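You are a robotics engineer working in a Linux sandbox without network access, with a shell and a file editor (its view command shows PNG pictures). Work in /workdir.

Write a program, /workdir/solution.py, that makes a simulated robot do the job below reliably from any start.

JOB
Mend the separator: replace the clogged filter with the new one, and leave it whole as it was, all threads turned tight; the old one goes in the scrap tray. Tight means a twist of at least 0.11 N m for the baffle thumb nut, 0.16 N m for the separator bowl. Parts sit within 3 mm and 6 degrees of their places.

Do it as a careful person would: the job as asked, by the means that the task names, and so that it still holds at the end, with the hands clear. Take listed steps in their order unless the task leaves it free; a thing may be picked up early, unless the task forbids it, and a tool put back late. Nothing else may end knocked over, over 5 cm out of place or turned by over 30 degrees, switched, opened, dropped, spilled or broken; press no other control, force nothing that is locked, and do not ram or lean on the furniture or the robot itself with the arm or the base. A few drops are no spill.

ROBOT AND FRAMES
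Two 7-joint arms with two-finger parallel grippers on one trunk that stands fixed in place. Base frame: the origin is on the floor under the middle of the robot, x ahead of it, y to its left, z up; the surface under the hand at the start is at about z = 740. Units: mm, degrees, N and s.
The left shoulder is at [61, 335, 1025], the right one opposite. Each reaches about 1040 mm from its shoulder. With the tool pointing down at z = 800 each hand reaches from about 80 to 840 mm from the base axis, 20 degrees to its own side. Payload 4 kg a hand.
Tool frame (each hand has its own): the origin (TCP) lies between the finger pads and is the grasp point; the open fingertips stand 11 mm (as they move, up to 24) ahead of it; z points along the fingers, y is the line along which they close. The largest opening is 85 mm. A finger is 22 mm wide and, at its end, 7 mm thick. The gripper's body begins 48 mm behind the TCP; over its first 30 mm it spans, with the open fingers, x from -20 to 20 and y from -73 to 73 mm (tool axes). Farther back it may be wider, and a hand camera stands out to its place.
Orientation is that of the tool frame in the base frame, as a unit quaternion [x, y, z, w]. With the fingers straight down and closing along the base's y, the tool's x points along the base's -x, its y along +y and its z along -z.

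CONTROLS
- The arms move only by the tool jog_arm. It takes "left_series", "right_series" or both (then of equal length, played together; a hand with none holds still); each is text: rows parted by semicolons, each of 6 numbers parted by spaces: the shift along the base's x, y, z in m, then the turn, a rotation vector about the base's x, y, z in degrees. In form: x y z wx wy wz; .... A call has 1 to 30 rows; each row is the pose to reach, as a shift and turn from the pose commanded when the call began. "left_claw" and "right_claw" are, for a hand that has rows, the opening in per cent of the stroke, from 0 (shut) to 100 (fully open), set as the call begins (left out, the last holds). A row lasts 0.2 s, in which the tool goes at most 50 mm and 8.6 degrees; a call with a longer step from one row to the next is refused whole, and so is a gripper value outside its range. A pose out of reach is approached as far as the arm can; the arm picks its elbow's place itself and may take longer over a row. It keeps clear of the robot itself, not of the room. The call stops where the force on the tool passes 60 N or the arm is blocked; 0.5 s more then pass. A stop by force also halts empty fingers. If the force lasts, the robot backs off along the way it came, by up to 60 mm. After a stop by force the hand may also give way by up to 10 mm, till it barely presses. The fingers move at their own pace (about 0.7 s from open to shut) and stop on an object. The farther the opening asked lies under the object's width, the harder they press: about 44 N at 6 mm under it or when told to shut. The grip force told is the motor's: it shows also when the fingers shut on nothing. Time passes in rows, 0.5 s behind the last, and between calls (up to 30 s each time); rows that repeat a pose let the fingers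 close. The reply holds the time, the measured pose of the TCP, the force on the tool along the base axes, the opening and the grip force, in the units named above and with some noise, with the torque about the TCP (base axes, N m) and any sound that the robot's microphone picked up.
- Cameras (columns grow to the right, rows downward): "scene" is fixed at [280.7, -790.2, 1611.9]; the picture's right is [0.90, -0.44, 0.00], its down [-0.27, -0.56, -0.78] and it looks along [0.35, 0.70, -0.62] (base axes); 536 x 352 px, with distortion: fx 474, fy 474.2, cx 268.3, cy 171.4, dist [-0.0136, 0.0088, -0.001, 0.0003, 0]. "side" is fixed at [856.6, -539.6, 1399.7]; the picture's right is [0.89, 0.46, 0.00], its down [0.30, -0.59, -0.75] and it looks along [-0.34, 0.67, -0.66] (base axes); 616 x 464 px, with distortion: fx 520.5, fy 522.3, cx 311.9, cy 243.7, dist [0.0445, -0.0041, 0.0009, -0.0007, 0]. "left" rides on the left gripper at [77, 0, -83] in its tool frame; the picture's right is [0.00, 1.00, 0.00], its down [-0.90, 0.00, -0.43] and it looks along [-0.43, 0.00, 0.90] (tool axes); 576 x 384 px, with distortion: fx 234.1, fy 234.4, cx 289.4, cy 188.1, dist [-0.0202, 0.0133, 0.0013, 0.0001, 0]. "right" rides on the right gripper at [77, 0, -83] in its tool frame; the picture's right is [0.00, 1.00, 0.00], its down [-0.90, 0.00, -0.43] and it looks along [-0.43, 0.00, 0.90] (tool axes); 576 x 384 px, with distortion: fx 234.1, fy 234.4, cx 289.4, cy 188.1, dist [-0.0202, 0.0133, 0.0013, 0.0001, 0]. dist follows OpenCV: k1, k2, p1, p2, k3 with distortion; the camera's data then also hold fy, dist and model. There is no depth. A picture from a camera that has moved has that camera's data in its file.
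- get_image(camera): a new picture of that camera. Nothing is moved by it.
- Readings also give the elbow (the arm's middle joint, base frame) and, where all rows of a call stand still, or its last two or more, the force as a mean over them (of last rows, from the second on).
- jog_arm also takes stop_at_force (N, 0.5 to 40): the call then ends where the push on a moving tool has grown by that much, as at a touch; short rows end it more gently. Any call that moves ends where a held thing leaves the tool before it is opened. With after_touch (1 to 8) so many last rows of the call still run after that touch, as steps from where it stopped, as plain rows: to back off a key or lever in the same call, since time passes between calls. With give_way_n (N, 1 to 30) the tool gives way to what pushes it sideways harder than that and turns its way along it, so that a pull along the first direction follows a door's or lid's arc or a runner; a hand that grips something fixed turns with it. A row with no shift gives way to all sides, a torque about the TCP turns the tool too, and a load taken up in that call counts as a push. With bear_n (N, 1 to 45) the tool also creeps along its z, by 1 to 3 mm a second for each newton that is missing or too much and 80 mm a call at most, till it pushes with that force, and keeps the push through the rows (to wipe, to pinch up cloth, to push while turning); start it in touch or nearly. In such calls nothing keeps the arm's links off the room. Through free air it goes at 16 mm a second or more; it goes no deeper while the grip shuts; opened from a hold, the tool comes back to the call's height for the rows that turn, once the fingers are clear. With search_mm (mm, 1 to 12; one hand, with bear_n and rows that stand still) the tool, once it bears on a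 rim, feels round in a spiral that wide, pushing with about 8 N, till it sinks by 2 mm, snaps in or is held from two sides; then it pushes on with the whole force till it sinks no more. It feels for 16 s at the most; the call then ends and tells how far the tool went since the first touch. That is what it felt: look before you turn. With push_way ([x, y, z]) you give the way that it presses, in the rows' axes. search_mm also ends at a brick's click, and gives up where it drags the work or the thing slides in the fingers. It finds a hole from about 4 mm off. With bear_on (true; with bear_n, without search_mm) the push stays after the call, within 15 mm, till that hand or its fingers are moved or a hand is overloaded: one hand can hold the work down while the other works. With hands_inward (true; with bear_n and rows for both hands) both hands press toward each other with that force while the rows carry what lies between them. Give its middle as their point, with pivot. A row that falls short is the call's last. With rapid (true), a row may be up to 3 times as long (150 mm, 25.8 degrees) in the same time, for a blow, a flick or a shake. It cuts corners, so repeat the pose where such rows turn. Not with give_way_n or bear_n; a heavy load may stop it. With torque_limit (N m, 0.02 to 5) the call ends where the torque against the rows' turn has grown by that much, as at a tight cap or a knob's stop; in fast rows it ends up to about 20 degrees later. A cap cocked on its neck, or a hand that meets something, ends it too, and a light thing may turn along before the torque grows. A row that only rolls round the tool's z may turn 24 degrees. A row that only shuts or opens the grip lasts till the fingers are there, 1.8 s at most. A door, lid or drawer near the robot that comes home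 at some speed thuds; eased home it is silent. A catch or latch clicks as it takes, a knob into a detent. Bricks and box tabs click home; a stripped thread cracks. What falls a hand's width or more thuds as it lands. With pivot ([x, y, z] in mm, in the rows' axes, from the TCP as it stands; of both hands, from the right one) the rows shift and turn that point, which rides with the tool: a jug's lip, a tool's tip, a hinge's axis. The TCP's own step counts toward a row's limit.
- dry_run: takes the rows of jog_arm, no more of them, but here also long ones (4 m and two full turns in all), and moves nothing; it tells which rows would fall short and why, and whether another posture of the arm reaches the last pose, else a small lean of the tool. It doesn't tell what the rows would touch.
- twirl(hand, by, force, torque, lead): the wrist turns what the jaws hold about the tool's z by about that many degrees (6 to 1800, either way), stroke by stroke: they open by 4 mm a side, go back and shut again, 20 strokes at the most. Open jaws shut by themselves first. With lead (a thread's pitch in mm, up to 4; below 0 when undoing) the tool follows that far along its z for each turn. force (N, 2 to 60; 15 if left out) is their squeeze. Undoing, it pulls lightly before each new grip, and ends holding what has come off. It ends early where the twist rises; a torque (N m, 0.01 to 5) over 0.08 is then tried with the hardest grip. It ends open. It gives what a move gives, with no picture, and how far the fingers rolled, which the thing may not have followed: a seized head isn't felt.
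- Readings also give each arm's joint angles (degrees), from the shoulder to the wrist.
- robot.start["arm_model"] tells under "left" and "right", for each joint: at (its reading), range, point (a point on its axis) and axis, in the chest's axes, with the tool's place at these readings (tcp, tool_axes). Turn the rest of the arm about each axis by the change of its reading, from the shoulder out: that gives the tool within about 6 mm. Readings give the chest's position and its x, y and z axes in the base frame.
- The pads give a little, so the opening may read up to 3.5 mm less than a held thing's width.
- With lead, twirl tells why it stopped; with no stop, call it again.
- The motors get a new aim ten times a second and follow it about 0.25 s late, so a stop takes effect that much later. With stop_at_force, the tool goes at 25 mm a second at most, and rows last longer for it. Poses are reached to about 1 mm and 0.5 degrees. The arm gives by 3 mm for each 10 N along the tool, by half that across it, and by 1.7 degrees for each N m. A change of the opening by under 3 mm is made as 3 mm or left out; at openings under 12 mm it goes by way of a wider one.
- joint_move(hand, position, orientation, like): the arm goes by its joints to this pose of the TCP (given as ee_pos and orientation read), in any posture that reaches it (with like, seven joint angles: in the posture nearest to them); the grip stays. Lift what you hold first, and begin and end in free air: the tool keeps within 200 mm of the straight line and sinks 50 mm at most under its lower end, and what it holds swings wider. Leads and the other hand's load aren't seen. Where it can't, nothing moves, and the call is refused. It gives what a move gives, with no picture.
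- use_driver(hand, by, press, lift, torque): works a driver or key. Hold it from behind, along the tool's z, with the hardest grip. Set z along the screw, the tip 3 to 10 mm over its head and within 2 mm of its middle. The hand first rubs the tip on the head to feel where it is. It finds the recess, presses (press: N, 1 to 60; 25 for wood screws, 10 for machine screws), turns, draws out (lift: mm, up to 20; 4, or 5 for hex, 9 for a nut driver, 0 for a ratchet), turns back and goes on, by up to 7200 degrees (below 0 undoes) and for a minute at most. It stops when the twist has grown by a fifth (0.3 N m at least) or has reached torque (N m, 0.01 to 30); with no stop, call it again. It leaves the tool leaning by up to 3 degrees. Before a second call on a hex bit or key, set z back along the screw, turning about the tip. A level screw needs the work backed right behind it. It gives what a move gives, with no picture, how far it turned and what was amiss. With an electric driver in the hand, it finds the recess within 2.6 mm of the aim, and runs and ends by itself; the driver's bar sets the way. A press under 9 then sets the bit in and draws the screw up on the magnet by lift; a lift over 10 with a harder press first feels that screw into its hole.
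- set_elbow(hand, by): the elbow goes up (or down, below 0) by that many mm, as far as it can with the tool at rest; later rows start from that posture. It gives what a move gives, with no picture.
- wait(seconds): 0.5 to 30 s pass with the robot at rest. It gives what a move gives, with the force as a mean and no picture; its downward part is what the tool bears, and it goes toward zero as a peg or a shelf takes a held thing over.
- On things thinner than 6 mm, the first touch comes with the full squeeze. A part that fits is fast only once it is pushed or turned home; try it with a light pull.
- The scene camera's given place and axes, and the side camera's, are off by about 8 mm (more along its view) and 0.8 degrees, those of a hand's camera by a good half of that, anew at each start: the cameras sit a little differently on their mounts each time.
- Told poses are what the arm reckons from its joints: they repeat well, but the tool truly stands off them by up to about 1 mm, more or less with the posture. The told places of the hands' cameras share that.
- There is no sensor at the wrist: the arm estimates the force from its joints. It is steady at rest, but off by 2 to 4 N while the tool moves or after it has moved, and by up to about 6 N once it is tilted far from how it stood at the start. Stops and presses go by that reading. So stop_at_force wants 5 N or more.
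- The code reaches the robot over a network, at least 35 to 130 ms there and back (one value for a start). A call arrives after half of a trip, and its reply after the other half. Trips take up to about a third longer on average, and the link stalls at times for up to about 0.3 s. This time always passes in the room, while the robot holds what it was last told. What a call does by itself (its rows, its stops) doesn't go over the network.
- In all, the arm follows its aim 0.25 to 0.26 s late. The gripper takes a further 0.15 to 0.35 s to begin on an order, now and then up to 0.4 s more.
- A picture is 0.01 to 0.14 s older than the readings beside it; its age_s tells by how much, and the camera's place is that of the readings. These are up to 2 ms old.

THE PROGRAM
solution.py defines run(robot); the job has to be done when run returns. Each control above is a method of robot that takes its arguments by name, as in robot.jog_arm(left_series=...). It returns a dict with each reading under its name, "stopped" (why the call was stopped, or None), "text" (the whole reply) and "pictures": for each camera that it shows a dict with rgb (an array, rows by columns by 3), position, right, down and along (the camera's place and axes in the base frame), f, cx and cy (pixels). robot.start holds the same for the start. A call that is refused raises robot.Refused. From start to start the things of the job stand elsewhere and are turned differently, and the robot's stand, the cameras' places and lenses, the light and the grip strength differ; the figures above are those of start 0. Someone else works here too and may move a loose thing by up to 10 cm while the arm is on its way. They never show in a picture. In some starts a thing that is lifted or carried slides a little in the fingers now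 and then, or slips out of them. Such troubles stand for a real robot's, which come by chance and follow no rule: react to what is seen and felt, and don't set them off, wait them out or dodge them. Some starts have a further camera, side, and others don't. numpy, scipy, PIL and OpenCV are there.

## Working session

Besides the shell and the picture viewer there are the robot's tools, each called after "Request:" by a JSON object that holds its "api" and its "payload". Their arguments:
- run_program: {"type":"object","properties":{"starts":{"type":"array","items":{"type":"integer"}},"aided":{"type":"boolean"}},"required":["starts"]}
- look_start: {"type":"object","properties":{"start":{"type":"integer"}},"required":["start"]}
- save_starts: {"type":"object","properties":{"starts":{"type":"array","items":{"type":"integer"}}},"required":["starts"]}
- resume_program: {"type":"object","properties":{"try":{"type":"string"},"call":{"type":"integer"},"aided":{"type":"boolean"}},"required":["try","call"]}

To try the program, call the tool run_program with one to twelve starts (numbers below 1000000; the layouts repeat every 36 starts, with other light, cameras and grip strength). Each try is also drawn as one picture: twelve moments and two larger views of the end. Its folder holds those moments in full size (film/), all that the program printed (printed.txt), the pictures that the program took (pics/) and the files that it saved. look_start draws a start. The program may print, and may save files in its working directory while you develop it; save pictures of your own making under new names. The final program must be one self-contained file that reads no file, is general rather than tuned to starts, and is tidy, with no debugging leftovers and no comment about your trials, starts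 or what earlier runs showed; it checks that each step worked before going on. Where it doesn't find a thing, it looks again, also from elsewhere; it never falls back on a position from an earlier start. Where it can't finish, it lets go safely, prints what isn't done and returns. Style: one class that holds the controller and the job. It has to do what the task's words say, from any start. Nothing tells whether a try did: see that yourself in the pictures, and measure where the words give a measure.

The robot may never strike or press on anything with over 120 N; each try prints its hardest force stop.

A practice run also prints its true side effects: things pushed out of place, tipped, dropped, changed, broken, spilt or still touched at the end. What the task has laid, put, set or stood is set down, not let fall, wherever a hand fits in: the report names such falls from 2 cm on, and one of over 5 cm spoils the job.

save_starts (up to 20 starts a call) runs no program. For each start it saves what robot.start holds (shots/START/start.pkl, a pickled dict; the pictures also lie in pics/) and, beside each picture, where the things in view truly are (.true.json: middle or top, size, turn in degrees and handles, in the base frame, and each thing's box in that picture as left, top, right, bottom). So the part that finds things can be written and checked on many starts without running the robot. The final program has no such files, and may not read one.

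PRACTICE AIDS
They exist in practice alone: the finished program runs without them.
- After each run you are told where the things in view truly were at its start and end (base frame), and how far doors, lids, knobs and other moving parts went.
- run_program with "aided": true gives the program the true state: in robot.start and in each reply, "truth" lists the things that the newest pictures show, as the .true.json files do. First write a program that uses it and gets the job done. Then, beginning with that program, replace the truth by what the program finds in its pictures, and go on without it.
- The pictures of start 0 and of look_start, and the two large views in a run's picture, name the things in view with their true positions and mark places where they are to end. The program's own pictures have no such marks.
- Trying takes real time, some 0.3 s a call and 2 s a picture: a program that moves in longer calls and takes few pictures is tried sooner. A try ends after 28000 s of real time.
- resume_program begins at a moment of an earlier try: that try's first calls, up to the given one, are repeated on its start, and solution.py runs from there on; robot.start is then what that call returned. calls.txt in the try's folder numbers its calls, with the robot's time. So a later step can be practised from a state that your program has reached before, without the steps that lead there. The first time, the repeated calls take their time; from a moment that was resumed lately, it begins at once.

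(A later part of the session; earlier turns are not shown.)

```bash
                rows.append(' '.join(f'{value:.5f}' for value in np.r_[(stance[:3] - self.aim[:3]) / 1000, turn]))
            self.now = self.robot.jog_arm(**{f'{self.hand}_series': '; '.join(rows)}, **options)
            self.aim, self.aim_axes = np.array(stance), tool_axes(stance)
            if self.now['stopped'] or 'out of reach' in self.now['text']:
                self.resync()
                return False
        return True

    @staticmethod
    def line(start, end, step, spin=7.0):
        way = end - start
        count = int(np.ceil(max(np.linalg.norm(way[:3]) / step, np.linalg.norm(way[3:]) / spin, 1)))
        return list(np.linspace(start, end, count + 1)[1:])

    def move(self, stance, step=20.0, **options):
        done = self.follow(self.line(self.aim, stance, step), **options)
        self.check_hold()
        return done

    def settle(self, stance):
        """Moves to a stance and corrects till the reading agrees with it."""
        self.move(stance)
        for _ in range(4):
            self.rest()
            self.resync()
            if np.linalg.norm((stance - self.aim)[:2]) < 0.25 and abs(stance[2] - self.aim[2]) < 1:
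                break
            self.move(stance)

    def roll(self, centre, by, rise=0.0, spin=22.0, **options):
        """Turns the upright tool about the vertical through a point; false if it was stopped."""
        start = np.r_[centre[:2], self.aim[2:4], 0]
        return self.follow([start] + self.line(start, start + [0, 0, rise, by, 0], 10, spin), **options)

    def lower(self, depth, step=1.5):
        """Goes down till the tool touches something; false if it doesn't within that depth."""
        return not self.move(self.aim - depth * UP, step, stop_at_force=6)

    def set_gap(self, gap):
        self.gap = min(gap, FULL_GAP)
        self.now = self.robot.jog_arm(**{f'{self.hand}_series': '0 0 0 0 0 0',
                                         f'{self.hand}_claw': 100 * self.gap / FULL_GAP})

    def grips(self, name):
        return abs(self.read('finger_gap') - PARTS[name].width) < 4.5 and self.read('finger_force') > 5

    def squeeze(self, name):
        self.set_gap(PARTS[name].width - 10)
        if not self.grips(name):
            self.rest()
        return self.grips(name)

    def take(self, name, pose):
        """Counts the gripped part, which is at that pose, as riding with the hand."""
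        self.held = name
        self.set_hold(pose)
        del self.poses[name]

    def release(self):
        name, self.held = self.held, None
        self.poses[name] = self.carried(self.measured())
        self.set_gap(PARTS[name].width + 12)

    def check_hold(self):
        if self.held and not self.grips(self.held):
            self.poses[self.held] = self.upright(self.held, self.carried(self.measured()), MAT)
            self.held = None
            raise Lost()

    def set_hold(self, pose):
        stance = self.measured()
        lean = pose[4] * np.sign(np.cos(np.radians(pose[3] - stance[3])))
        self.hold = Record(offset=tool_axes(stance).inv().apply(pose[:3] - stance[:3]), tilt=lean + stance[4])

    def carried(self, stance):
        """The held part's pose when the hand has that stance."""
        return np.r_[on_tool(self.hold.offset, stance), stance[3], self.hold.tilt - stance[4]]

    def carrying(self, point, foot, heading, tilt):
        """The stance that brings the held part over a point, with its lowest edge at that height."""
        stance = np.r_[0, 0, 0, heading, tilt]
        pose = self.carried(stance)
        return stance + np.r_[point[:2] - pose[:2], foot - self.body(self.held, pose)[:, 2].min(), 0, 0]

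    def foot(self):
        """The height of the held part's lowest edge."""
        return self.body(self.held, self.carried(self.measured()))[:, 2].min()

    # ---- the things on the table

    @staticmethod
    def upright(name, point, foot):
        return np.r_[point[:2], foot + PARTS[name].height / 2, 0, 0]

    @staticmethod
    def body(name, pose):
        part = PARTS[name]
        return on_thing(cylinder(part.radius, -part.height / 2, part.height / 2), pose)

    def on_stud(self, pose):
        return np.linalg.norm(pose[:2] - self.block[:2]) < 6 and pose[2] > HEAD_TOP

    def obstacles(self, without):
        """Rounded boxes that stand on the mat: x, y, heading, half length, half width, rounding, top."""
        at = np.r_[self.block[:2], self.block[3]]
        boxes = [[*at, 40, 40, 0, BLOCK_TOP], [*at, 43, 8, 0, PORT_AXIS + 8], [*at, 22, 22, 0, HEAD_TOP],
                 [*at, 0, 0, 16, BOSS_TOP], [*at, 0, 0, 4, STUD_TOP]]
        for level in range(1, 7):
            middle = self.block + direction(self.away) * (self.mat_edge + 80 + 28 * level)
            boxes.append([*middle[:2], self.away, 100, 260, 0, MAT + 45 * level])
        if self.tray is not None:
            for side, half in ((0, (1, 45)), (90, (1, 60)), (180, (1, 45)), (270, (1, 60))):
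                middle = self.tray + direction(self.tray[3] + side) * (103 - half[1])
                boxes.append([*middle[:2], self.tray[3] + side, *half, 3, TRAY_RIM])
        for name, pose in self.poses.items():
            if name != without:
                part = PARTS[name]
                shape = (0, 0, part.radius) if abs(pose[4]) < 20 else (part.height / 2, part.radius, 0)
                boxes.append([*pose[:2], pose[3], *shape, self.body(name, pose)[:, 2].max()])
        return np.array(boxes)

    def gaps(self, points, without=None):
        """For each point and obstacle, how far it is beside and above it."""
        x, y, heading, length, width, rounding, top = self.obstacles(without).T
        dx, dy = points[:, :1] - x, points[:, 1:2] - y
        cos, sin = np.cos(np.radians(heading)), np.sin(np.radians(heading))
        beside = np.hypot(np.maximum(np.abs(dx * cos + dy * sin) - length, 0),
                          np.maximum(np.abs(dy * cos - dx * sin) - width, 0)) - rounding
        return np.maximum(beside, 0), points[:, 2:] - top

    def clearance(self, points, without=None):
        beside, above = self.gaps(points, without)
        return np.hypot(beside, np.maximum(above, 0)).min()

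    def moving_points(self, stance):
        points = on_tool(hand_points(float(self.read('finger_gap'))), stance)
        return np.vstack([points, self.body(self.held, self.carried(stance))]) if self.held else points

    def travel(self, stance, margin=10.0):
        """Goes up, across and down to a stance, or as near above it as is clear of everything."""
        step = 20.0 if self.held else 35.0
        path = np.array([self.aim] + self.line(self.aim, stance, 20))
        for point in path:
            points = self.moving_points(point)
            beside, above = self.gaps(points)
            lowest = min(above[beside < 14].min(initial=np.inf), points[:, 2].min() - MAT - 8)
            point[2] += max(margin - lowest, 0)
        heights = np.pad(path[:, 2], 1, 'edge')
        heights = np.maximum(np.maximum(heights[:-2], heights[2:]), path[:, 2])
        end = path[-1].copy()
        path[:, 2] = np.minimum(np.maximum.accumulate(heights), np.maximum.accumulate(heights[::-1])[::-1])
        if path[0, 2] > self.aim[2] + 1:
            self.move(path[0], step)
        corners = [self.aim, *path[1:], end]
        rows = [row for a, b in zip(corners, corners[1:]) for row in self.line(a, b, step + 5, 7.1)]
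        if not self.follow(rows):
            self.check_hold()
            if self.now['stopped'] or np.linalg.norm((self.aim - end)[:2]) > 5:
                raise Trouble('the arm could not get to where it had to')
        self.check_hold()

    def best_stance(self, stances, gap, without=None, penalty=lambda stance: abs(stance[4])):
        """Of some stances, the one that is in reach, clear of other things and least awkward; else None."""
        hand, best, least = hand_points(gap), None, np.inf
        for stance in stances:
            turn = abs(stance[3] - self.bearing(stance))
            stretch = self.stretch(stance + 40 * UP)
            if self.stretch(stance) > STRETCH or turn > 140:
                continue
            cost = penalty(stance) + 0.02 * turn + 0.02 * abs(stance[3] - self.aim[3]) + max(stretch - 715, 0)
            if cost < least:
                points = on_tool(hand, stance)
                clearance = self.clearance(points, without)
                cost += 60 / max(clearance, 0.1) if clearance < 15 else 4
                if clearance > 1.5 and points[:, 2].min() > MAT - 1 and cost < least:
                    best, least = stance, cost
        return best

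    def headings(self, point):
        """Headings that the wrist allows over a point; they include those square to the block."""
        return self.away + 15 * (np.round((self.bearing(point) - self.away) / 15) + np.arange(-9, 10))

    # ---- seeing

    @staticmethod
    def view_of(picture, mount):
        rgb = np.asarray(picture['rgb'], np.float32)
        light = cv2.GaussianBlur((rgb / 255) ** 2.2, (0, 0), 0.6)
        rgb = cv2.GaussianBlur(rgb, (0, 0), 0.8)
        red, green, blue = cv2.split(rgb)
        clear = np.zeros(red.shape, np.float32)
        clear[4:-4, 4:-4] = 1
        axes = Rotation.from_matrix(np.array([picture[name] for name in ('right', 'down', 'along')]).T).as_matrix()
        return Record(light=cv2.split(light), rgb=rgb, blueness=(blue - red) / (blue + red + 10),
                      redness=red / (green + 5), clear=clear, position=np.array(picture['position'], float),
                      axes=axes, mount=mount, focal=np.array([picture['f'], picture.get('fy', picture['f'])]),
                      centre=np.array([picture['cx'], picture['cy']]),
                      dist=np.array(picture.get('dist', np.zeros(5)), float))

    def look(self):
        """A picture from the hand at rest, in which the fingers count as hiding what is behind them."""
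        self.rest()
        self.check_hold()
        view = self.view_of(self.robot.get_image(camera=self.hand)['pictures'][self.hand], self.mount)
        if not self.held:
            fingers = np.zeros(view.clear.shape, np.uint8)
            for solid in finger_solids(float(self.read('finger_gap'))):
                paint(fingers, project(view, on_tool(solid, self.measured())), 3)
            view.clear[fingers > 0] = 0
        return view

    def fixed_views(self):
        cameras = [name for name in self.robot.start['pictures'] if name not in ('left', 'right')]
        return [self.view_of(self.robot.get_image(camera=name)['pictures'][name], np.zeros(6)) for name in cameras]

    def overlooking(self, point, height):
        """The stance from which the camera, at that height over the mat, looks down on a point."""
        for tilt in (20, 28, 36, 44):
            stance = np.r_[0, 0, 0, self.away, tilt]
            eye = np.r_[point[:2], MAT + height] - direction(self.away)[:3] * height * (tilt - 10) / 60
            stance[:3] = eye - on_tool(CAMERA, stance)
            if self.stretch(stance) < STRETCH - 15:
                break
        return stance

    @staticmethod
    def map_of(view, image, height):
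        """An image laid out on a level plane in cells of 4 mm, and the cells' places."""
        cells = np.stack(np.meshgrid(np.arange(300, 1000, 4.0), np.arange(-700, 700, 4.0), [height]), -1)[:, :, 0]
        pixels = project(view, cells.reshape(-1, 3)).reshape(*cells.shape[:2], 2)
        return sample(image * view.clear, pixels), cells

    def spot_block(self, views):
        """The place of a wooden square with the blue mat all round it, or None."""
        radius = 4 * np.hypot(*np.mgrid[-22:23, -22:23])
        inner, outer = [((radius > a) & (radius < b)).astype(np.float32) for a, b in ((30, 40), (60, 84))]
        best, most = None, 0.3
        for view in views:
            wood, cells = self.map_of(view, (view.blueness < -0.12) & (view.redness < 1.7), BLOCK_TOP)
            mat, _ = self.map_of(view, view.blueness > 0.15, BLOCK_TOP)
            score = cv2.filter2D(wood, -1, inner / inner.sum()) * cv2.filter2D(mat, -1, outer / outer.sum())
            if score.max() > most:
                best, most = cells.reshape(-1, 3)[score.argmax()], score.max()
        return best

    def spot_tray(self, view):
        """Notes where the red tray is; false if the view doesn't show most of it."""
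        red, cells = self.map_of(view, view.redness > 2.1, TRAY_RIM - 4)
        closed = cv2.morphologyEx((red > 0.5).astype(np.uint8), cv2.MORPH_CLOSE, np.ones((5, 5)))
        count, labels, stats, _ = cv2.connectedComponentsWithStats(closed)
        if count < 2:
            return False
        places = cells[labels == 1 + stats[1:, cv2.CC_STAT_AREA].argmax()][:, :2]
        middle, size, angle = cv2.minAreaRect(places.astype(np.float32))
        if not (100 < max(size) < 145 and 70 < min(size) < 112):
            return False
        self.tray = np.r_[middle, TRAY_RIM, angle + 90 * (size[1] > size[0]), 0]
        return True

    def calibrate(self, views):
        """Fits the block and the camera's mount to the views; the bowl's nipple shows where the head is."""
        def outlines(values):
            self.mount[:] = mount + values[:6]
            block = self.block + [*values[6:8], 0, values[8], 0]
            bowl = self.upright('bowl', block[:2] + values[9:], HEAD_TOP)
            return [(view, project(view, on_thing(points, pose)), *colour) for view in views
                    for (points, *colour), pose in ((BLOCK_FACE, block), (NIPPLE, bowl))]
        mount = self.mount.copy()
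        values, support = fit(outlines, np.array([4, 4, 8, 0.4, 0.4, 0.4, 20, 20, 10, 0.5, 0.5]), (12, 6, 3, 2, 2))
        self.mount[:] = mount + values[:6]
        self.block = self.block + [*values[6:8], 0, values[8], 0]
        self.head = np.r_[self.block[:2] + values[9:], HEAD_TOP, self.block[3], 0]
        self.poses['bowl'] = self.upright('bowl', self.head, HEAD_TOP)
        return support

    def head_rise(self, view, most):
        """How far the head is lifted out of its block."""
        rises = np.arange(0, most + 1.0)
        scores = [sum(contrast(view, on_thing(points, self.head + rise * UP), *colour)
                      for points, *colour in (HEAD_FACE, *PORTS)) for rise in rises]
        return rises[np.argmax(scores)]

    def refind_head(self, view):
        pose, support = fit_pose(view, [HEAD_FACE], self.head, np.eye(5)[[0, 1, 3]], (0.5, 0.5, 1), (3, 2))
        if support > 0.3 and np.linalg.norm((pose - self.block)[:2]) < 1.5:
            self.head = pose

    def known_things(self, view, without):
        """The pixels that the block, the tray and the other parts take up."""
        mask = np.zeros(view.clear.shape, np.uint8)
        solids = [on_thing(box((-41, 41), (-41, 41), (-16, 0)), self.block),
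                  on_thing(box((-44, 44), (-8, 8), (2, 18)), self.block),
                  on_thing(box((-23, 23), (-23, 23), (0, 30)), self.block),
                  on_thing(cylinder(4, 0, STUD_TOP - BLOCK_TOP), self.block)]
        solids += [self.body(name, pose) for name, pose in self.poses.items() if name != without and self.on_stud(pose)]
        for solid in solids:
            paint(mask, project(view, solid), 1)
        return mask > 0

    @staticmethod
    def coloured_as(name, view, pixels):
        """Whether the colours within an outline are the part's."""
        inside = (paint(np.zeros(view.clear.shape, np.uint8), pixels) > 0) & (view.clear > 0)
        mat = view.blueness > 0.15
        if inside.sum() < 20 or mat.sum() < 100:
            return False
        blueness = np.median(view.blueness[inside])
        bright = np.percentile(view.rgb[..., RED][inside], 80) / np.median(view.rgb[..., 1][mat])
        return {'old filter': blueness < -0.15 and np.median(view.redness[inside]) > 1.2,
                'new filter': abs(blueness) < 0.17 and bright > 0.8,
                'nut': abs(blueness) < 0.17 and bright < 0.8,
                'bowl': blueness > -0.15}[name]

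    def confirm(self, name, view, pose):
        """Refines a pose of a resting part; gives it with the share of its outline that is seen."""
        freedoms = [0, 1] if pose[4] == 0 else [0, 1, 3]
        pose, support = fit_pose(view, PARTS[name].outlines, pose, np.eye(5)[freedoms], [10] * len(freedoms))
        return pose, support * self.coloured_as(name, view, project(view, self.body(name, pose)))

    def spot_part(self, name, view):
        """The part's pose on the mat, standing or lying, if the view shows it; else None."""
        part, mat = PARTS[name], (view.blueness > 0.15).astype(np.float32)
        level = cv2.blur(view.blueness * mat, (91, 91)) / np.maximum(cv2.blur(mat, (91, 91)), 1e-3)
        if name == 'old filter':
            mask = (view.blueness < 0) & (view.redness > 1.15) & (view.redness < 2.1)
        else:
            mask = (view.blueness < np.maximum(0.62 * level, 0.1)) & (view.blueness > -0.17)
        unknown = (view.clear == 0) | self.known_things(view, name)
        mask = cv2.morphologyEx((mask & ~unknown).astype(np.uint8), cv2.MORPH_OPEN, np.ones((3, 3)))
        evidence = np.where(unknown, 0, mask - 0.5).astype(np.float32)
        count, labels, stats, middles = cv2.connectedComponentsWithStats(mask)
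        best, most = None, 0.45
        for k in range(1, count):
            point = on_level(view, middles[k], MAT + part.radius)
            standing = self.upright(name, point, MAT)
            area = cv2.contourArea(cv2.convexHull(project(view, self.body(name, standing)).astype(np.float32)))
            if not 0.3 * area < stats[k, cv2.CC_STAT_AREA] < 3 * area or np.linalg.norm((point - self.block[:3])) > 480:
                continue
            turns = range(0, 360 if name == 'bowl' else 180, 15)
            lying = [self.matched(name, view, evidence, np.r_[point, turn, 90]) for turn in turns]
            lying.sort(key=lambda match: -match[0])
            for share, pose in [self.matched(name, view, evidence, standing)] + lying[:4 if name == 'bowl' else 2]:
                pose, support = self.confirm(name, view, pose) if share > 0.08 * area else (pose, 0)
                support += 0.05 * (pose[4] == 0)
                if support > most:
                    best, most = pose, support
        return best

    def matched(self, name, view, evidence, pose):
        """Shifts a pose to where its silhouette covers most evidence; gives that amount and the pose."""
        pixels = project(view, self.body(name, pose))
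        corner = np.floor(pixels.min(0)).astype(int)
        size = np.minimum(np.ceil(pixels.max(0)).astype(int) - corner + 1, 300)
        slack = int(size.max() * 0.6)
        shape = paint(np.zeros(size[::-1], np.uint8), pixels - corner).astype(np.float32)
        patch = sample(evidence, np.stack(np.meshgrid(*[np.arange(-slack, n + slack) for n in size]), -1) + corner)
        _, amount, _, shift = cv2.minMaxLoc(cv2.matchTemplate(patch, shape, cv2.TM_CCORR))
        middle = project(view, pose[None, :3])[0] + shift - slack
        return amount, np.r_[on_level(view, middle, pose[2]), pose[3:]]

    def note_loose_things(self, view):
        """Updates the places of the tray and of the parts on the mat; gives the parts that were seen."""
        self.spot_tray(view)
        seen = []
        for name in PARTS:
            pose = self.poses.get(name)
            if name != self.held and (pose is None or not self.on_stud(pose)):
                pose = self.spot_part(name, view)
                if pose is not None:
                    self.poses[name] = pose
                    seen.append(name)
        return seen

    def seen_on_stud(self, name, view):
        """The height of the part's foot if it sits on the head, else None."""
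        part = PARTS[name]
        poses = [self.upright(name, self.head, foot) for foot in np.arange(part.seat - 1, part.rest + 3)]
        pose = max(poses, key=lambda pose: sum(contrast(view, on_thing(points, pose), *colour)
                                               for points, *colour in part.outlines))
        pose, support = fit_pose(view, part.outlines, pose, np.eye(5)[:3], (0.3, 0.3, 5), (3, 2))
        if support > 0.35 and self.coloured_as(name, view, project(view, self.body(name, pose))):
            return pose[2] - part.height / 2
        return None

    def refit_hold(self, view):
        """Finds the held part in the picture, for it may have slid between the pads."""
        part, stance = PARTS[self.held], self.measured()
        pose = self.carried(stance)
        freedoms = np.array([direction(stance[3]), UP, [0, 0, 0, 0, 1]])

        def score(candidate):
            return sum(contrast(view, on_thing(points, candidate), *colour) for points, *colour in part.outlines)
        fitted, support = fit_pose(view, part.outlines, pose, freedoms, (1, 1, 2))
        self.set_hold(fitted)

    def locate(self, name):
        """Looks for a part: where it was last, on the separator, and then over the whole mat."""
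        last = self.poses.get(name, self.block)
        along = direction(self.away + 90)
        points = [(last, 250), (self.block - 90 * direction(self.away), 290), (self.block + 90 * direction(self.away), 290)]
        points += [(self.block + along * shift, 300) for shift in (-200, 200)]
        self.set_gap(FULL_GAP)
        for point, height in points:
            stance = self.overlooking(point, height)
            if self.stretch(stance) < STRETCH:
                self.travel(stance)
                view = self.look()
                if name in self.note_loose_things(view):
                    return
                foot = self.seen_on_stud(name, view)
                if foot is not None:
                    self.poses[name] = self.upright(name, self.head, foot)
                    return
        raise Trouble(f'the {name} was not found')

    # ---- getting ready

    def stand(self, stance):
        """Brings the arm to a stance with its elbow up and its wrist unwound."""
        like = [self.winding * self.bearing(stance), 25, 0, 80, 0, 70, self.winding * (stance[3] - self.bearing(stance))]
        self.now = self.robot.joint_move(hand=self.hand, position=list(stance[:3]),
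                                         orientation=list(tool_axes(stance).as_quat()), like=like)
        self.resync()

    def survey(self):
        """Finds the separator, chooses the hand, and learns how its camera sits."""
        point = self.spot_block([self.view_of(picture, np.zeros(6)) for picture in self.robot.start['pictures'].values()])
        working = 'left' if point is not None and point[1] > 25 else 'right'
        self.use('right' if working == 'left' else 'left')
        self.stand(np.r_[340, 0.85 * self.shoulder[1], 1120, 0, 0])
        self.use(working)
        self.stand(np.r_[self.aim[:2], 1080, 0, 0])
        for guess in ([] if point is None else [point]) + [(650, -150), (650, 50)]:
            self.move(self.overlooking(np.array(guess), 320), 35)
            overview = self.look()
            point = self.spot_block([overview])
            if point is not None:
                break
        else:
            raise Trouble('the separator was not found')

        shifts = np.mgrid[-9:10:3, -9:10:3, 0:90:6].reshape(3, -1).T
        self.block = max((np.r_[point + [dx, dy, 0], turn, 0] for dx, dy, turn in shifts),
                         key=lambda pose: contrast(overview, on_thing(BLOCK_FACE[0], pose), RED, 1))
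        views = [overview]
        self.calibrate(views)
        for side in (70, -70):
            self.move(np.r_[self.block[0] - 50, self.block[1] + side, MAT + 145, self.bearing(point), 5], 35)
            views.append(self.look())
        self.calibrate(views)
        self.move(self.above_head(MAT + 126, self.bearing(point) + 135), 35)
        self.move(self.above_head(MAT + 90, self.aim[3]))
        views.append(self.look())
        for _ in range(3):
            self.roll(self.aim, -min(90, self.roll_room(-1)))
            views.append(self.look())
        if self.calibrate(views) < 0.35:
            raise Trouble('the separator was not seen clearly')

        ports = max((self.head + [0, 0, 0, turn, 0] for turn in (0, 90)),
                    key=lambda pose: sum(contrast(view, on_thing(points, pose), *colour)
                                         for view in views for points, *colour in PORTS))
        self.block[3] = self.head[3] = ports[3]
        self.away = ports[3] % 180 - 90
        mat, cells = self.map_of(overview, overview.blueness > 0.15, MAT)
        self.mat_edge = np.percentile((cells[mat > 0.5] - self.block[:3]) @ direction(self.away)[:3], 99.7)
        for name in ('nut', 'old filter'):
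            self.poses[name] = self.upright(name, self.head, PARTS[name].seat)
        for view in views[:3]:
            self.note_loose_things(view)

    # ---- handling parts

    def above_head(self, height, heading):
        return np.r_[self.head[:2], height, heading, 0]

    def grip_height(self, name, foot):
        part = PARTS[name]
        return foot + part.grip + fingertip(part.width) - 8

    def gripping(self, name, pose, heading, tilt):
        """The stance that has the pads on a resting part and the fingertips just off the mat."""
        part = PARTS[name]
        stance = np.r_[0, 0, 0, heading, tilt]
        tip = fingertip(part.width)
        hold = on_thing([0, 0, part.grip - part.height / 2 if pose[4] == 0 else 0], pose)
        stance[:3] = hold - on_tool([0, 0, tip - 8], stance)
        return stance + UP * max(MAT + 1.5 - on_tool([[11, 0, tip], [-11, 0, tip]], stance)[:, 2].min(), 0)

    def plan_grip(self, name):
        part, pose = PARTS[name], self.poses[name]
        if pose[4] == 0:
            stances = [self.gripping(name, pose, heading, tilt) for tilt in (0, 6, -6, 12, -12, 18, -18, 24, 30, 36)
                       for heading in self.headings(pose)]
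            return self.best_stance(stances, part.width + 12, name)
        stances = [self.gripping(name, pose, nearest_turn(pose[3] + turn, self.bearing(pose)), tilt)
                   for turn in (0, 180) for tilt in range(-30, 56, 5)]
        return self.best_stance(stances, part.width + 12, name)

    def pick_from_mat(self, name):
        """Takes a part that stands or lies on the mat; false if it isn't there any more."""
        part = PARTS[name]
        stance = self.plan_grip(name)
        if stance is None:
            raise Trouble(f'the {name} can not be gripped where it is')
        self.set_gap(part.width + 12)
        self.travel(stance + 35 * UP)
        expected = self.poses[name]
        if name not in self.note_loose_things(self.look()):
            return False
        pose = self.poses[name]
        if np.linalg.norm((pose - expected)[:2]) > 6 or pose[4] != expected[4]:
            return self.pick_from_mat(name)
        heading = stance[3] if pose[4] == 0 else stance[3] + (pose[3] - stance[3] + 90) % 180 - 90
        stance = self.gripping(name, pose, heading, stance[4])
        self.settle(np.r_[stance[:2], self.aim[2], stance[3:]])
        if not self.move(stance, 5, stop_at_force=8):
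            return False
        self.settle(stance)
        pose, support = self.confirm(name, self.look(), pose)
        if support < 0.3 or np.linalg.norm((pose - self.poses[name])[:2]) > 4:
            return False
        if not self.squeeze(name):
            return False
        self.take(name, pose)
        self.hold.offset[1] = 0
        self.refit_hold(self.look())
        return True

    def reach_round(self, name, foot):
        """Brings the open fingers round a part on the separator."""
        stance = self.above_head(self.grip_height(name, foot), self.aim[3])
        if abs(self.gap - PARTS[name].width - 12) > 1:
            self.set_gap(PARTS[name].width + 12)
        if np.linalg.norm((stance - self.aim)[:2]) > 2 or abs(self.aim[4]) > 2:
            stance[3] = np.clip(stance[3], self.bearing(stance) - 135, self.bearing(stance) + 135)
            self.travel(stance, 5)
        self.settle(np.r_[stance[:2], self.aim[2], stance[3:]])
        if not self.move(stance, 5, stop_at_force=10) and self.aim[2] > stance[2] + 3:
            raise Trouble(f'the fingers did not get round the {name}')
        self.settle(stance)

    def wind_back(self, name, way, foot, most=280.0):
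        """Opens, and turns the empty hand so that it has room for a stroke that way."""
        self.set_gap(PARTS[name].width + 10)
        limit = 140 + way * (self.aim[3] - self.bearing(self.aim))
        back = max(min(self.roll_room(-way), limit, most), 0)
        self.roll(self.head, -way * back, self.grip_height(name, foot) - self.aim[2])

    def unscrew(self, name, degrees, foot):
        """Turns a threaded part loose, stroke by stroke, and ends holding it; gives its foot's height."""
        part = PARTS[name]
        while degrees > 1:
            self.wind_back(name, 1, foot)
            if not self.squeeze(name):
                raise Trouble(f'the {name} is not on the separator')
            by = min(self.roll_room(1), 280, degrees)
            self.roll(self.head, by, part.pitch * by / 360 - 0.2, 20)
            foot = min(foot + part.pitch * by / 360, part.rest)
            degrees -= by
        return foot

    def take_off(self, name):
        """Frees a part from the separator and lifts it clear, while the head stays in its block."""
        part, threaded = PARTS[name], name in ('bowl', 'nut')
        foot = self.poses[name][2] - part.height / 2
        degrees = 360 * ((part.rest - foot) / part.pitch + 1.2) if threaded else 0
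        self.reach_round(name, foot)
        for _ in range(4):
            if threaded:
                foot = self.unscrew(name, degrees, foot)
            elif not self.squeeze(name):
                raise Trouble(f'the {name} is not on the separator')
            self.take(name, self.upright(name, self.measured(), foot + 0.5 * threaded))
            self.move(self.aim + 9 * UP, 3)
            if self.head_rise(self.look(), 10) < 4:
                self.move(self.aim + (STUD_TOP + 6 - self.foot()) * UP, 10)
                return
            self.lower(11)
            self.release()
            degrees = 540
        raise Trouble(f'the {name} does not come off')

    def free_spot(self, name):
        """A place on the mat, near the separator, where a part can stand and be gripped again."""
        best, least = None, np.inf
        for distance in range(95, 200, 15):
            for turn in range(0, 360, 15):
                point = self.block + distance * direction(self.away + turn)
                inside = self.mat_edge - 40 - abs(distance * np.cos(np.radians(turn)))
                room = self.gaps(np.r_[point[:2], MAT][None])[0].min() - PARTS[name].radius
                stretch = self.stretch(np.r_[point[:2], MAT + 80, 0, 0])
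                cost = distance + 4 * max(55 - room, 0) + 4 * max(stretch - 690, 0) + 0.2 * stretch + 4 * max(-inside, 0)
                if cost < least:
                    best, least = point, cost
        return best

    def set_down(self, points, floor):
        """Stands the held part at one of the points, as upright as the arm allows, and lets go."""
        name = self.held
        self.refit_hold(self.look())
        tilts = [self.hold.tilt + lean for lean in (0, 6, -6, 12, -12, 18, -18, 24, -24, 32, -32, 40, -40)]
        stances = [self.carrying(point, floor, heading, tilt) for point in points for tilt in tilts
                   for heading in self.headings(point)]
        stance = self.best_stance(stances, PARTS[name].width + 12, None, lambda stance: abs(stance[4] - self.hold.tilt))
        if stance is None:
            raise Trouble(f'there is no way to set the {name} down')
        self.travel(stance)
        return stance

    def land(self, floor):
        self.move(self.aim - (self.foot() - floor - 4) * UP, 4, stop_at_force=7)
        self.lower(self.foot() - floor + 5)
        name = self.held
        self.release()
        self.poses[name] = self.upright(name, self.poses[name], floor)
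        self.move(self.aim + 12 * UP)

    def park(self, name):
        self.take_off(name)
        self.set_down([self.free_spot(name)], MAT)
        self.land(MAT)

    def scrap(self, name):
        self.take_off(name)
        self.set_down([self.tray], TRAY_FLOOR)
        self.look()
        self.land(TRAY_FLOOR)
        self.travel(self.overlooking(self.tray, 220))
        self.look()

    def fetch(self, name):
        for _ in range(6):
            if name not in self.poses:
                self.locate(name)
            if self.pick_from_mat(name):
                return
            self.locate(name)
        raise Trouble(f'the {name} could not be picked up')

    def lay_on(self, name):
        """Brings the held part onto the stud or the thread, till it rests there, and lets go."""
        part = PARTS[name]
        stances = [self.carrying(self.head, STUD_TOP + 4, heading, self.hold.tilt) for heading in self.headings(self.head)]
        stance = self.best_stance(stances, part.width + 12)
        if stance is None:
            raise Trouble(f'there is no way to bring the {name} to the separator')
        self.travel(stance, 5)
        view = self.look()
        self.refind_head(view)
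        self.refit_hold(view)
        rim = STUD_TOP if name != 'bowl' else BOSS_TOP
        misses = [np.zeros(5)] + [1.3 * direction(turn) for turn in range(0, 360, 60)]
        misses += [2.4 * direction(turn) for turn in range(30, 390, 30)]
        self.settle(self.carrying(self.head, STUD_TOP + 3, stance[3], self.hold.tilt))
        self.move(self.carrying(self.head, rim + 3, stance[3], self.hold.tilt), 4, stop_at_force=7)
        for miss in misses:
            self.move(self.aim + (rim + 2.5 - self.foot()) * UP)
            self.settle(self.carrying(self.head + miss, rim + 2.5, stance[3], self.hold.tilt))
            self.lower(self.foot() - part.rest + 4)
            if self.foot() < part.rest + 2:
                self.release()
                self.poses[name] = self.upright(name, self.head, part.rest)
                return
        raise Trouble(f'the {name} does not go on')

    def twist(self):
        self.now = self.robot.jog_arm(**{f'{self.hand}_series': '; '.join(['0 0 0 0 0 0'] * 5)})
        return self.read('torque')[2]

    def snug(self, name):
        """Turns on in small steps till the twist is well over what counts as tight; false if it doesn't build."""
        part = PARTS[name]
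        self.wind_back(name, -1, part.seat, max(90 - self.roll_room(-1), 0))
        idle = self.twist()
        self.squeeze(name)
        for _ in range(15):
            self.roll(self.head, -4)
            if self.twist() - idle > part.twist and self.twist() - idle > part.twist - 0.05:
                return True
        return False

    def tighten(self, name):
        part = PARTS[name]
        self.reach_round(name, part.rest)
        turned = 0
        while turned < 360 * (part.turns + 3):
            self.wind_back(name, -1, max(part.rest - part.pitch * turned / 360, part.seat))
            if not self.squeeze(name):
                raise Trouble(f'the {name} is not on the separator')
            by, heading = min(self.roll_room(-1), 280), self.aim[3]
            spin = 20 if turned + by < 360 * (part.turns - 1.2) else 9
            free = self.roll(self.head, -by, -part.pitch * by / 360 - 0.4, spin, torque_limit=0.15)
            turned += heading - self.aim[3]
            if not free and self.snug(name):
                self.set_gap(part.width + 30)
                self.poses[name] = self.upright(name, self.head, part.seat)
                self.move(self.above_head(MAT + 120, self.aim[3]))
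                self.seen_on_stud(name, self.look())
                return
        raise Trouble(f'the {name} does not get tight')

    def run(self):
        self.survey()
        self.park('bowl')
        self.park('nut')
        self.scrap('old filter')
        for name in ('new filter', 'nut', 'bowl'):
            self.fetch(name)
            self.lay_on(name)
            if name != 'new filter':
                self.tighten(name)
            else:
                self.move(self.aim + 45 * UP)
                self.seen_on_stud(name, self.look())
        self.travel(self.overlooking(self.block, 320))


def run(robot):
    SeparatorJob(robot).run()
EOF
cat > dbg.py <<'EOF'


# ======== development wrapper ========
import pickle, time, traceback, copy
np.set_printoptions(precision=2, suppress=True, linewidth=220)
class Spy:
    def __init__(s, robot, job): s.r=robot; s.job=job; s.start=robot.start; s.Refused=robot.Refused; s.n=0; s.truth={}; s.pic=None
    def __getattr__(s, name):
        f=getattr(s.r,name)
        def call(**kw):
            r=f(**kw); s.n+=1; j=s.job[0]
            for t in r.get('truth',[]): s.truth[t['name']]=t
            if name=='get_image': s.pic=r['pictures'][kw['camera']]; s.fresh=[t['name'] for t in r.get('truth',[])]
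            elif j.hand and 'clock' in r:
                h=j.hand
                extra=[l for l in r['text'].split('\n') if not l.startswith(('clock','left_','right_','chest','right joints','left joints','stops so far'))]
                rows=[v.count(';')+1 for k,v in kw.items() if k.endswith('series')]
                print(f"      #{s.n} {name}{rows} t={r['clock']} p={r[h+'_ee_pos']} F={r[h+'_force']} Tz={r[h+'_torque'][2]} gap={r[h+'_finger_gap']}/{r[h+'_finger_force']} j={[round(x) for x in r[h+'_joint angles']]}",{k:v for k,v in kw.items() if not k.endswith('series')} if name=='jog_arm' else '',extra or '',file=LOG,flush=True)
            return r
        return call
LOG=open('log.txt','w')
TN={'bowl':'separator bowl','nut':'baffle thumb nut','old filter':'clogged filter','new filter':'new filter'}
def log(*a): print(*a,file=LOG,flush=True)
class Dev(SeparatorJob):
    def look(self):
        v=super().look(); v.n=self.robot.n
        st={k:copy.deepcopy(x) for k,x in self.__dict__.items() if k not in('robot','now')}
        st['now']={k:x for k,x in self.now.items() if k not in('pictures','truth')}
        pic=dict(self.robot.pic); pic['rgb']=cv2.imencode('.png',pic['rgb'])[1]
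        pickle.dump(dict(pic=pic,state=st,truth={k:t for k,t in self.robot.truth.items() if k in self.robot.fresh},stack=[f.name for f in traceback.extract_stack()][-6:-1]),open(f'look{v.n:03d}.pkl','wb'))
        log(f'   LOOK {v.n}',self.measured(),[(k,self.robot.truth[n]['centre'],self.robot.truth[n]['tilt']) for k,n in TN.items() if n in self.robot.fresh])
        return v
def traced(name,show=None):
    f=getattr(SeparatorJob,name)
    def g(self,*a,**k):
        args=[x for x in a if isinstance(x,(str,int,float))]
        if not show: log(f'> {name}',args,'call',self.robot.n)
        r=f(self,*a,**k)
        log(f'< {name}',args,r,show(self) if show else '')
        return r
    setattr(Dev,name,g)
for n in TRACE if 'TRACE' in globals() else 'survey take_off park scrap fetch pick_from_mat lay_on tighten snug locate set_down land stand_up'.split():
    if hasattr(SeparatorJob,n): traced(n)
traced('calibrate',lambda s:(s.mount,s.block,s.head))
traced('refind_head',lambda s:s.head)
traced('refit_hold',lambda s:(s.held,s.hold.offset,round(s.hold.tilt,1),s.carried(s.measured())))
traced('take',lambda s:(s.hold.offset,round(s.hold.tilt,1)))
traced('note_loose_things',lambda s:(s.poses,s.tray))
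traced('lower',lambda s:s.foot() if s.held else '')
for n in 'head_rise seen_on_stud twist plan_grip free_spot'.split(): traced(n,lambda s:'')
def run(robot):
    box_=[None]; job=Dev(Spy(robot,box_)); box_[0]=job; t=time.process_time()
    try: DEV(job) if 'DEV' in globals() else job.run()
    except Exception:
        log(traceback.format_exc()); print(traceback.format_exc()[-500:])
    print('cpu',round(time.process_time()-t))
EOF
cat main.py dbg.py > solution.py; python3 -c "
import ast;ast.parse(open('solution.py').read())
import sys,pickle,numpy as np,time
from main import *
from tools import *
class Rb: pass
for s in range(40):
    r=Rb(); r.start=start(s); j=SeparatorJob(r)
    V={k:j.view_of(p,np.zeros(6)) for k,p in r.start['pictures'].items()}
    S=truth(s)['separator bowl']['centre']
    print(s,[(k,(lambda p:None if p is None else (p-S)[:2].tolist())(j.spot_block([v]))) for k,v in V.items()],(j.spot_block(V.values())-S)[:2])
"
```

```text
0 [('scene', [-1.0, -6.0]), ('right', [3.0, 2.0]), ('left', [-9.0, 2.0]), ('side', [-1.0, -18.0])] [ -1. -18.]
1 [('scene', [-5.0, 14.0]), ('right', [-13.0, -6.0]), ('left', [-13.0, 2.0]), ('side', [11.0, 6.0])] [11.  6.]
2 [('scene', [5.0, -8.0]), ('right', [1.0, -8.0]), ('left', [-7.0, 8.0]), ('side', [5.0, 0.0])] [ 5. -8.]
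3 [('scene', [-19.0, -18.0]), ('right', [-3.0, 2.0]), ('left', [-23.0, 42.0]), ('side', [-7.0, -6.0])] [-7. -6.]
4 [('scene', [5.0, 0.0]), ('right', [-15.0, -4.0]), ('left', [-11.0, 4.0]), ('side', [-7.0, -12.0])] [ -7. -12.]
5 [('scene', [-3.0, 2.0]), ('right', [-11.0, -2.0]), ('left', [-7.0, -6.0]), ('side', [-7.0, -26.0])] [ -7. -26.]
6 [('scene', [13.0, 12.0]), ('right', [-55.0, 0.0]), ('left', [-15.0, 8.0]), ('side', [-3.0, 4.0])] [13. 12.]
7 [('scene', [-11.0, 20.0]), ('right', [-3.0, -8.0]), ('left', [-3.0, 4.0]), ('side', [1.0, -8.0])] [-3.  4.]
8 [('scene', [25.0, -4.0]), ('right', [-15.0, -4.0]), ('left', [-7.0, -4.0]), ('side', [5.0, 8.0])] [25. -4.]
9 [('scene', [3.0, -2.0]), ('right', [-17.0, -6.0]), ('left', [-5.0, 2.0]), ('side', [-13.0, -2.0])] [ 3. -2.]
10 [('scene', [-15.0, 24.0]), ('right', [-7.0, -8.0]), ('left', [1.0, -4.0]), ('side', [-7.0, 4.0])] [-7.  4.]
11 [('scene', [-3.0, 8.0]), ('right', [-3.0, -4.0]), ('left', [-15.0, 0.0]), ('side', [-3.0, -4.0])] [-3. -4.]
12 [('scene', [-5.0, -4.0]), ('right', [-9.0, 0.0]), ('left', [-41.0, 8.0]), ('side', [3.0, 0.0])] [3. 0.]
13 [('scene', [-9.0, -18.0]), ('right', [-13.0, -6.0]), ('left', [-13.0, 6.0]), ('side', [-5.0, 6.0])] [ -9. -18.]
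14 [('scene', [1.0, 8.0]), ('right', [-7.0, -8.0]), ('left', [-7.0, 12.0]), ('side', [9.0, -12.0])] [  9. -12.]
15 [('scene', [-5.0, -4.0]), ('right', [-13.0, -8.0]), ('left', [-17.0, 12.0]), ('side', [3.0, 4.0])] [3. 4.]
16 [('scene', [43.0, 12.0]), ('right', [3.0, 4.0]), ('left', [-13.0, 4.0]), ('side', [11.0, 0.0])] [11.  0.]
17 [('scene', [1.0, 0.0]), ('right', [-7.0, 0.0]), ('left', [-3.0, 0.0]), ('side', [5.0, 16.0])] [1. 0.]
18 [('scene', [-5.0, -18.0]), ('right', [-9.0, -6.0]), ('left', [-9.0, 2.0]), ('side', [3.0, 18.0])] [ -5. -18.]
19 [('scene', [-5.0, 12.0]), ('right', [-5.0, 0.0]), ('left', [-13.0, 8.0]), ('side', [-1.0, 8.0])] [-1.  8.]
20 [('scene', [7.0, -2.0]), ('right', [-1.0, -6.0]), ('left', [-13.0, -2.0]), ('side', [-9.0, -26.0])] [-13.  -2.]
21 [('scene', [-5.0, 8.0]), ('right', [3.0, 4.0]), ('left', [3.0, 0.0]), ('side', [-1.0, 4.0])] [-1.  4.]
22 [('scene', [-1.0, 8.0]), ('right', [-13.0, 0.0]), ('left', [-1.0, 0.0]), ('side', [-1.0, 12.0])] [-1. 12.]
23 [('scene', [7.0, 14.0]), ('right', [-13.0, -2.0]), ('left', [-9.0, 6.0]), ('side', [7.0, 2.0])] [7. 2.]
24 [('scene', [5.0, 12.0]), ('right', [-11.0, -4.0]), ('left', [-7.0, -4.0]), ('side', [-11.0, -16.0])] [-11.  -4.]
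25 [('scene', [-5.0, 8.0]), ('right', [-9.0, 4.0]), ('left', [-5.0, 4.0]), ('side', [7.0, -4.0])] [ 7. -4.]
26 [('scene', [-7.0, -22.0]), ('right', [-3.0, 2.0]), ('left', [-7.0, 2.0]), ('side', [-15.0, 14.0])] [-15.  14.]
27 [('scene', [1.0, -10.0]), ('right', [-11.0, -2.0]), ('left', [-207.0, 58.0]), ('side', [-3.0, 2.0])] [  1. -10.]
28 [('scene', [-7.0, -4.0]), ('right', [-7.0, 8.0]), ('left', [-3.0, 0.0]), ('side', [-3.0, -8.0])] [-3. -8.]
29 [('scene', [1.0, 20.0]), ('right', [-23.0, 0.0]), ('left', [-11.0, 0.0]), ('side', [-7.0, -12.0])] [ -7. -12.]
30 [('scene', [-3.0, -2.0]), ('right', [-11.0, 2.0]), ('left', [-7.0, -2.0]), ('side', [-3.0, -10.0])] [ -3. -10.]
31 [('scene', [1.0, -12.0]), ('right', [-3.0, -4.0]), ('left', [-23.0, 12.0]), ('side', [13.0, 12.0])] [  1. -12.]
32 [('scene', [13.0, -18.0]), ('right', [-7.0, -6.0]), ('left', [-3.0, 6.0]), ('side', [9.0, -10.0])] [ 13. -18.]
33 [('scene', [-7.0, 18.0]), ('right', [-7.0, -10.0]), ('left', [1.0, -6.0]), ('side', [5.0, 14.0])] [ 5. 14.]
34 [('scene', [5.0, 34.0]), ('right', [-15.0, -2.0]), ('left', [-7.0, -2.0]), ('side', [1.0, -6.0])] [ 1. -6.]
35 [('scene', [-19.0, -6.0]), ('right', [-7.0, -2.0]), ('left', [-19.0, 18.0]), ('side', [5.0, 2.0])] [5. 2.]
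36 [('scene', [3.0, 6.0]), ('right', [-13.0, -18.0]), ('left', [-9.0, 6.0]), ('side', [7.0, -2.0])] [ 7. -2.]
37 [('scene', [-5.0, -10.0]), ('right', [-17.0, -6.0]), ('left', [-5.0, 10.0]), ('side', [3.0, 10.0])] [-5. 10.]
38 [('scene', [-15.0, -20.0]), ('right', [-15.0, -8.0]), ('left', [-11.0, 4.0]), ('side', [-3.0, 16.0])] [-15. -20.]
39 [('scene', [1.0, -6.0]), ('right', [-7.0, -2.0]), ('left', [-7.0, -2.0]), ('side', [-3.0, -2.0])] [-3. -2.]
```

```bash
cd /workdir; ls; wc -l main.py dbg.py; cat dbg.py
```

```text
base.py
dbg.py
dev
exp.py
flt.sh
main.py
mont.py
pics
runs
shots
solution.py
start0
tools.py
  983 main.py
   56 dbg.py
 1039 total


# ======== development wrapper ========
import pickle, time, traceback, copy
np.set_printoptions(precision=2, suppress=True, linewidth=220)
class Spy:
    def __init__(s, robot, job): s.r=robot; s.job=job; s.start=robot.start; s.Refused=robot.Refused; s.n=0; s.truth={}; s.pic=None
    def __getattr__(s, name):
        f=getattr(s.r,name)
        def call(**kw):
            r=f(**kw); s.n+=1; j=s.job[0]
            for t in r.get('truth',[]): s.truth[t['name']]=t
            if name=='get_image': s.pic=r['pictures'][kw['camera']]; s.fresh=[t['name'] for t in r.get('truth',[])]
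            elif j.hand and 'clock' in r:
                h=j.hand
                extra=[l for l in r['text'].split('\n') if not l.startswith(('clock','left_','right_','chest','right joints','left joints','stops so far'))]
                rows=[v.count(';')+1 for k,v in kw.items() if k.endswith('series')]
                print(f"      #{s.n} {name}{rows} t={r['clock']} p={r[h+'_ee_pos']} F={r[h+'_force']} Tz={r[h+'_torque'][2]} gap={r[h+'_finger_gap']}/{r[h+'_finger_force']} j={[round(x) for x in r[h+'_joint angles']]}",{k:v for k,v in kw.items() if not k.endswith('series')} if name=='jog_arm' else '',extra or '',file=LOG,flush=True)
            return r
        return call
LOG=open('log.txt','w')
TN={'bowl':'separator bowl','nut':'baffle thumb nut','old filter':'clogged filter','new filter':'new filter'}
def log(*a): print(*a,file=LOG,flush=True)
class Dev(SeparatorJob):
    def look(self):
        v=super().look(); v.n=self.robot.n
        st={k:copy.deepcopy(x) for k,x in self.__dict__.items() if k not in('robot','now')}
        st['now']={k:x for k,x in self.now.items() if k not in('pictures','truth')}
        pic=dict(self.robot.pic); pic['rgb']=cv2.imencode('.png',pic['rgb'])[1]
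        pickle.dump(dict(pic=pic,state=st,truth={k:t for k,t in self.robot.truth.items() if k in self.robot.fresh},stack=[f.name for f in traceback.extract_stack()][-6:-1]),open(f'look{v.n:03d}.pkl','wb'))
        log(f'   LOOK {v.n}',self.measured(),[(k,self.robot.truth[n]['centre'],self.robot.truth[n]['tilt']) for k,n in TN.items() if n in self.robot.fresh])
        return v
def traced(name,show=None):
    f=getattr(SeparatorJob,name)
    def g(self,*a,**k):
        args=[x for x in a if isinstance(x,(str,int,float))]
        if not show: log(f'> {name}',args,'call',self.robot.n)
        r=f(self,*a,**k)
        log(f'< {name}',args,r,show(self) if show else '')
        return r
    setattr(Dev,name,g)
for n in TRACE if 'TRACE' in globals() else 'survey take_off park scrap fetch pick_from_mat lay_on tighten snug locate set_down land stand_up'.split():
    if hasattr(SeparatorJob,n): traced(n)
traced('calibrate',lambda s:(s.mount,s.block,s.head))
traced('refind_head',lambda s:s.head)
traced('refit_hold',lambda s:(s.held,s.hold.offset,round(s.hold.tilt,1),s.carried(s.measured())))
traced('take',lambda s:(s.hold.offset,round(s.hold.tilt,1)))
traced('note_loose_things',lambda s:(s.poses,s.tray))
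traced('lower',lambda s:s.foot() if s.held else '')
for n in 'head_rise seen_on_stud twist plan_grip free_spot'.split(): traced(n,lambda s:'')
def run(robot):
    box_=[None]; job=Dev(Spy(robot,box_)); box_[0]=job; t=time.process_time()
    try: DEV(job) if 'DEV' in globals() else job.run()
    except Exception:
        log(traceback.format_exc()); print(traceback.format_exc()[-500:])
    print('cpu',round(time.process_time()-t))
```

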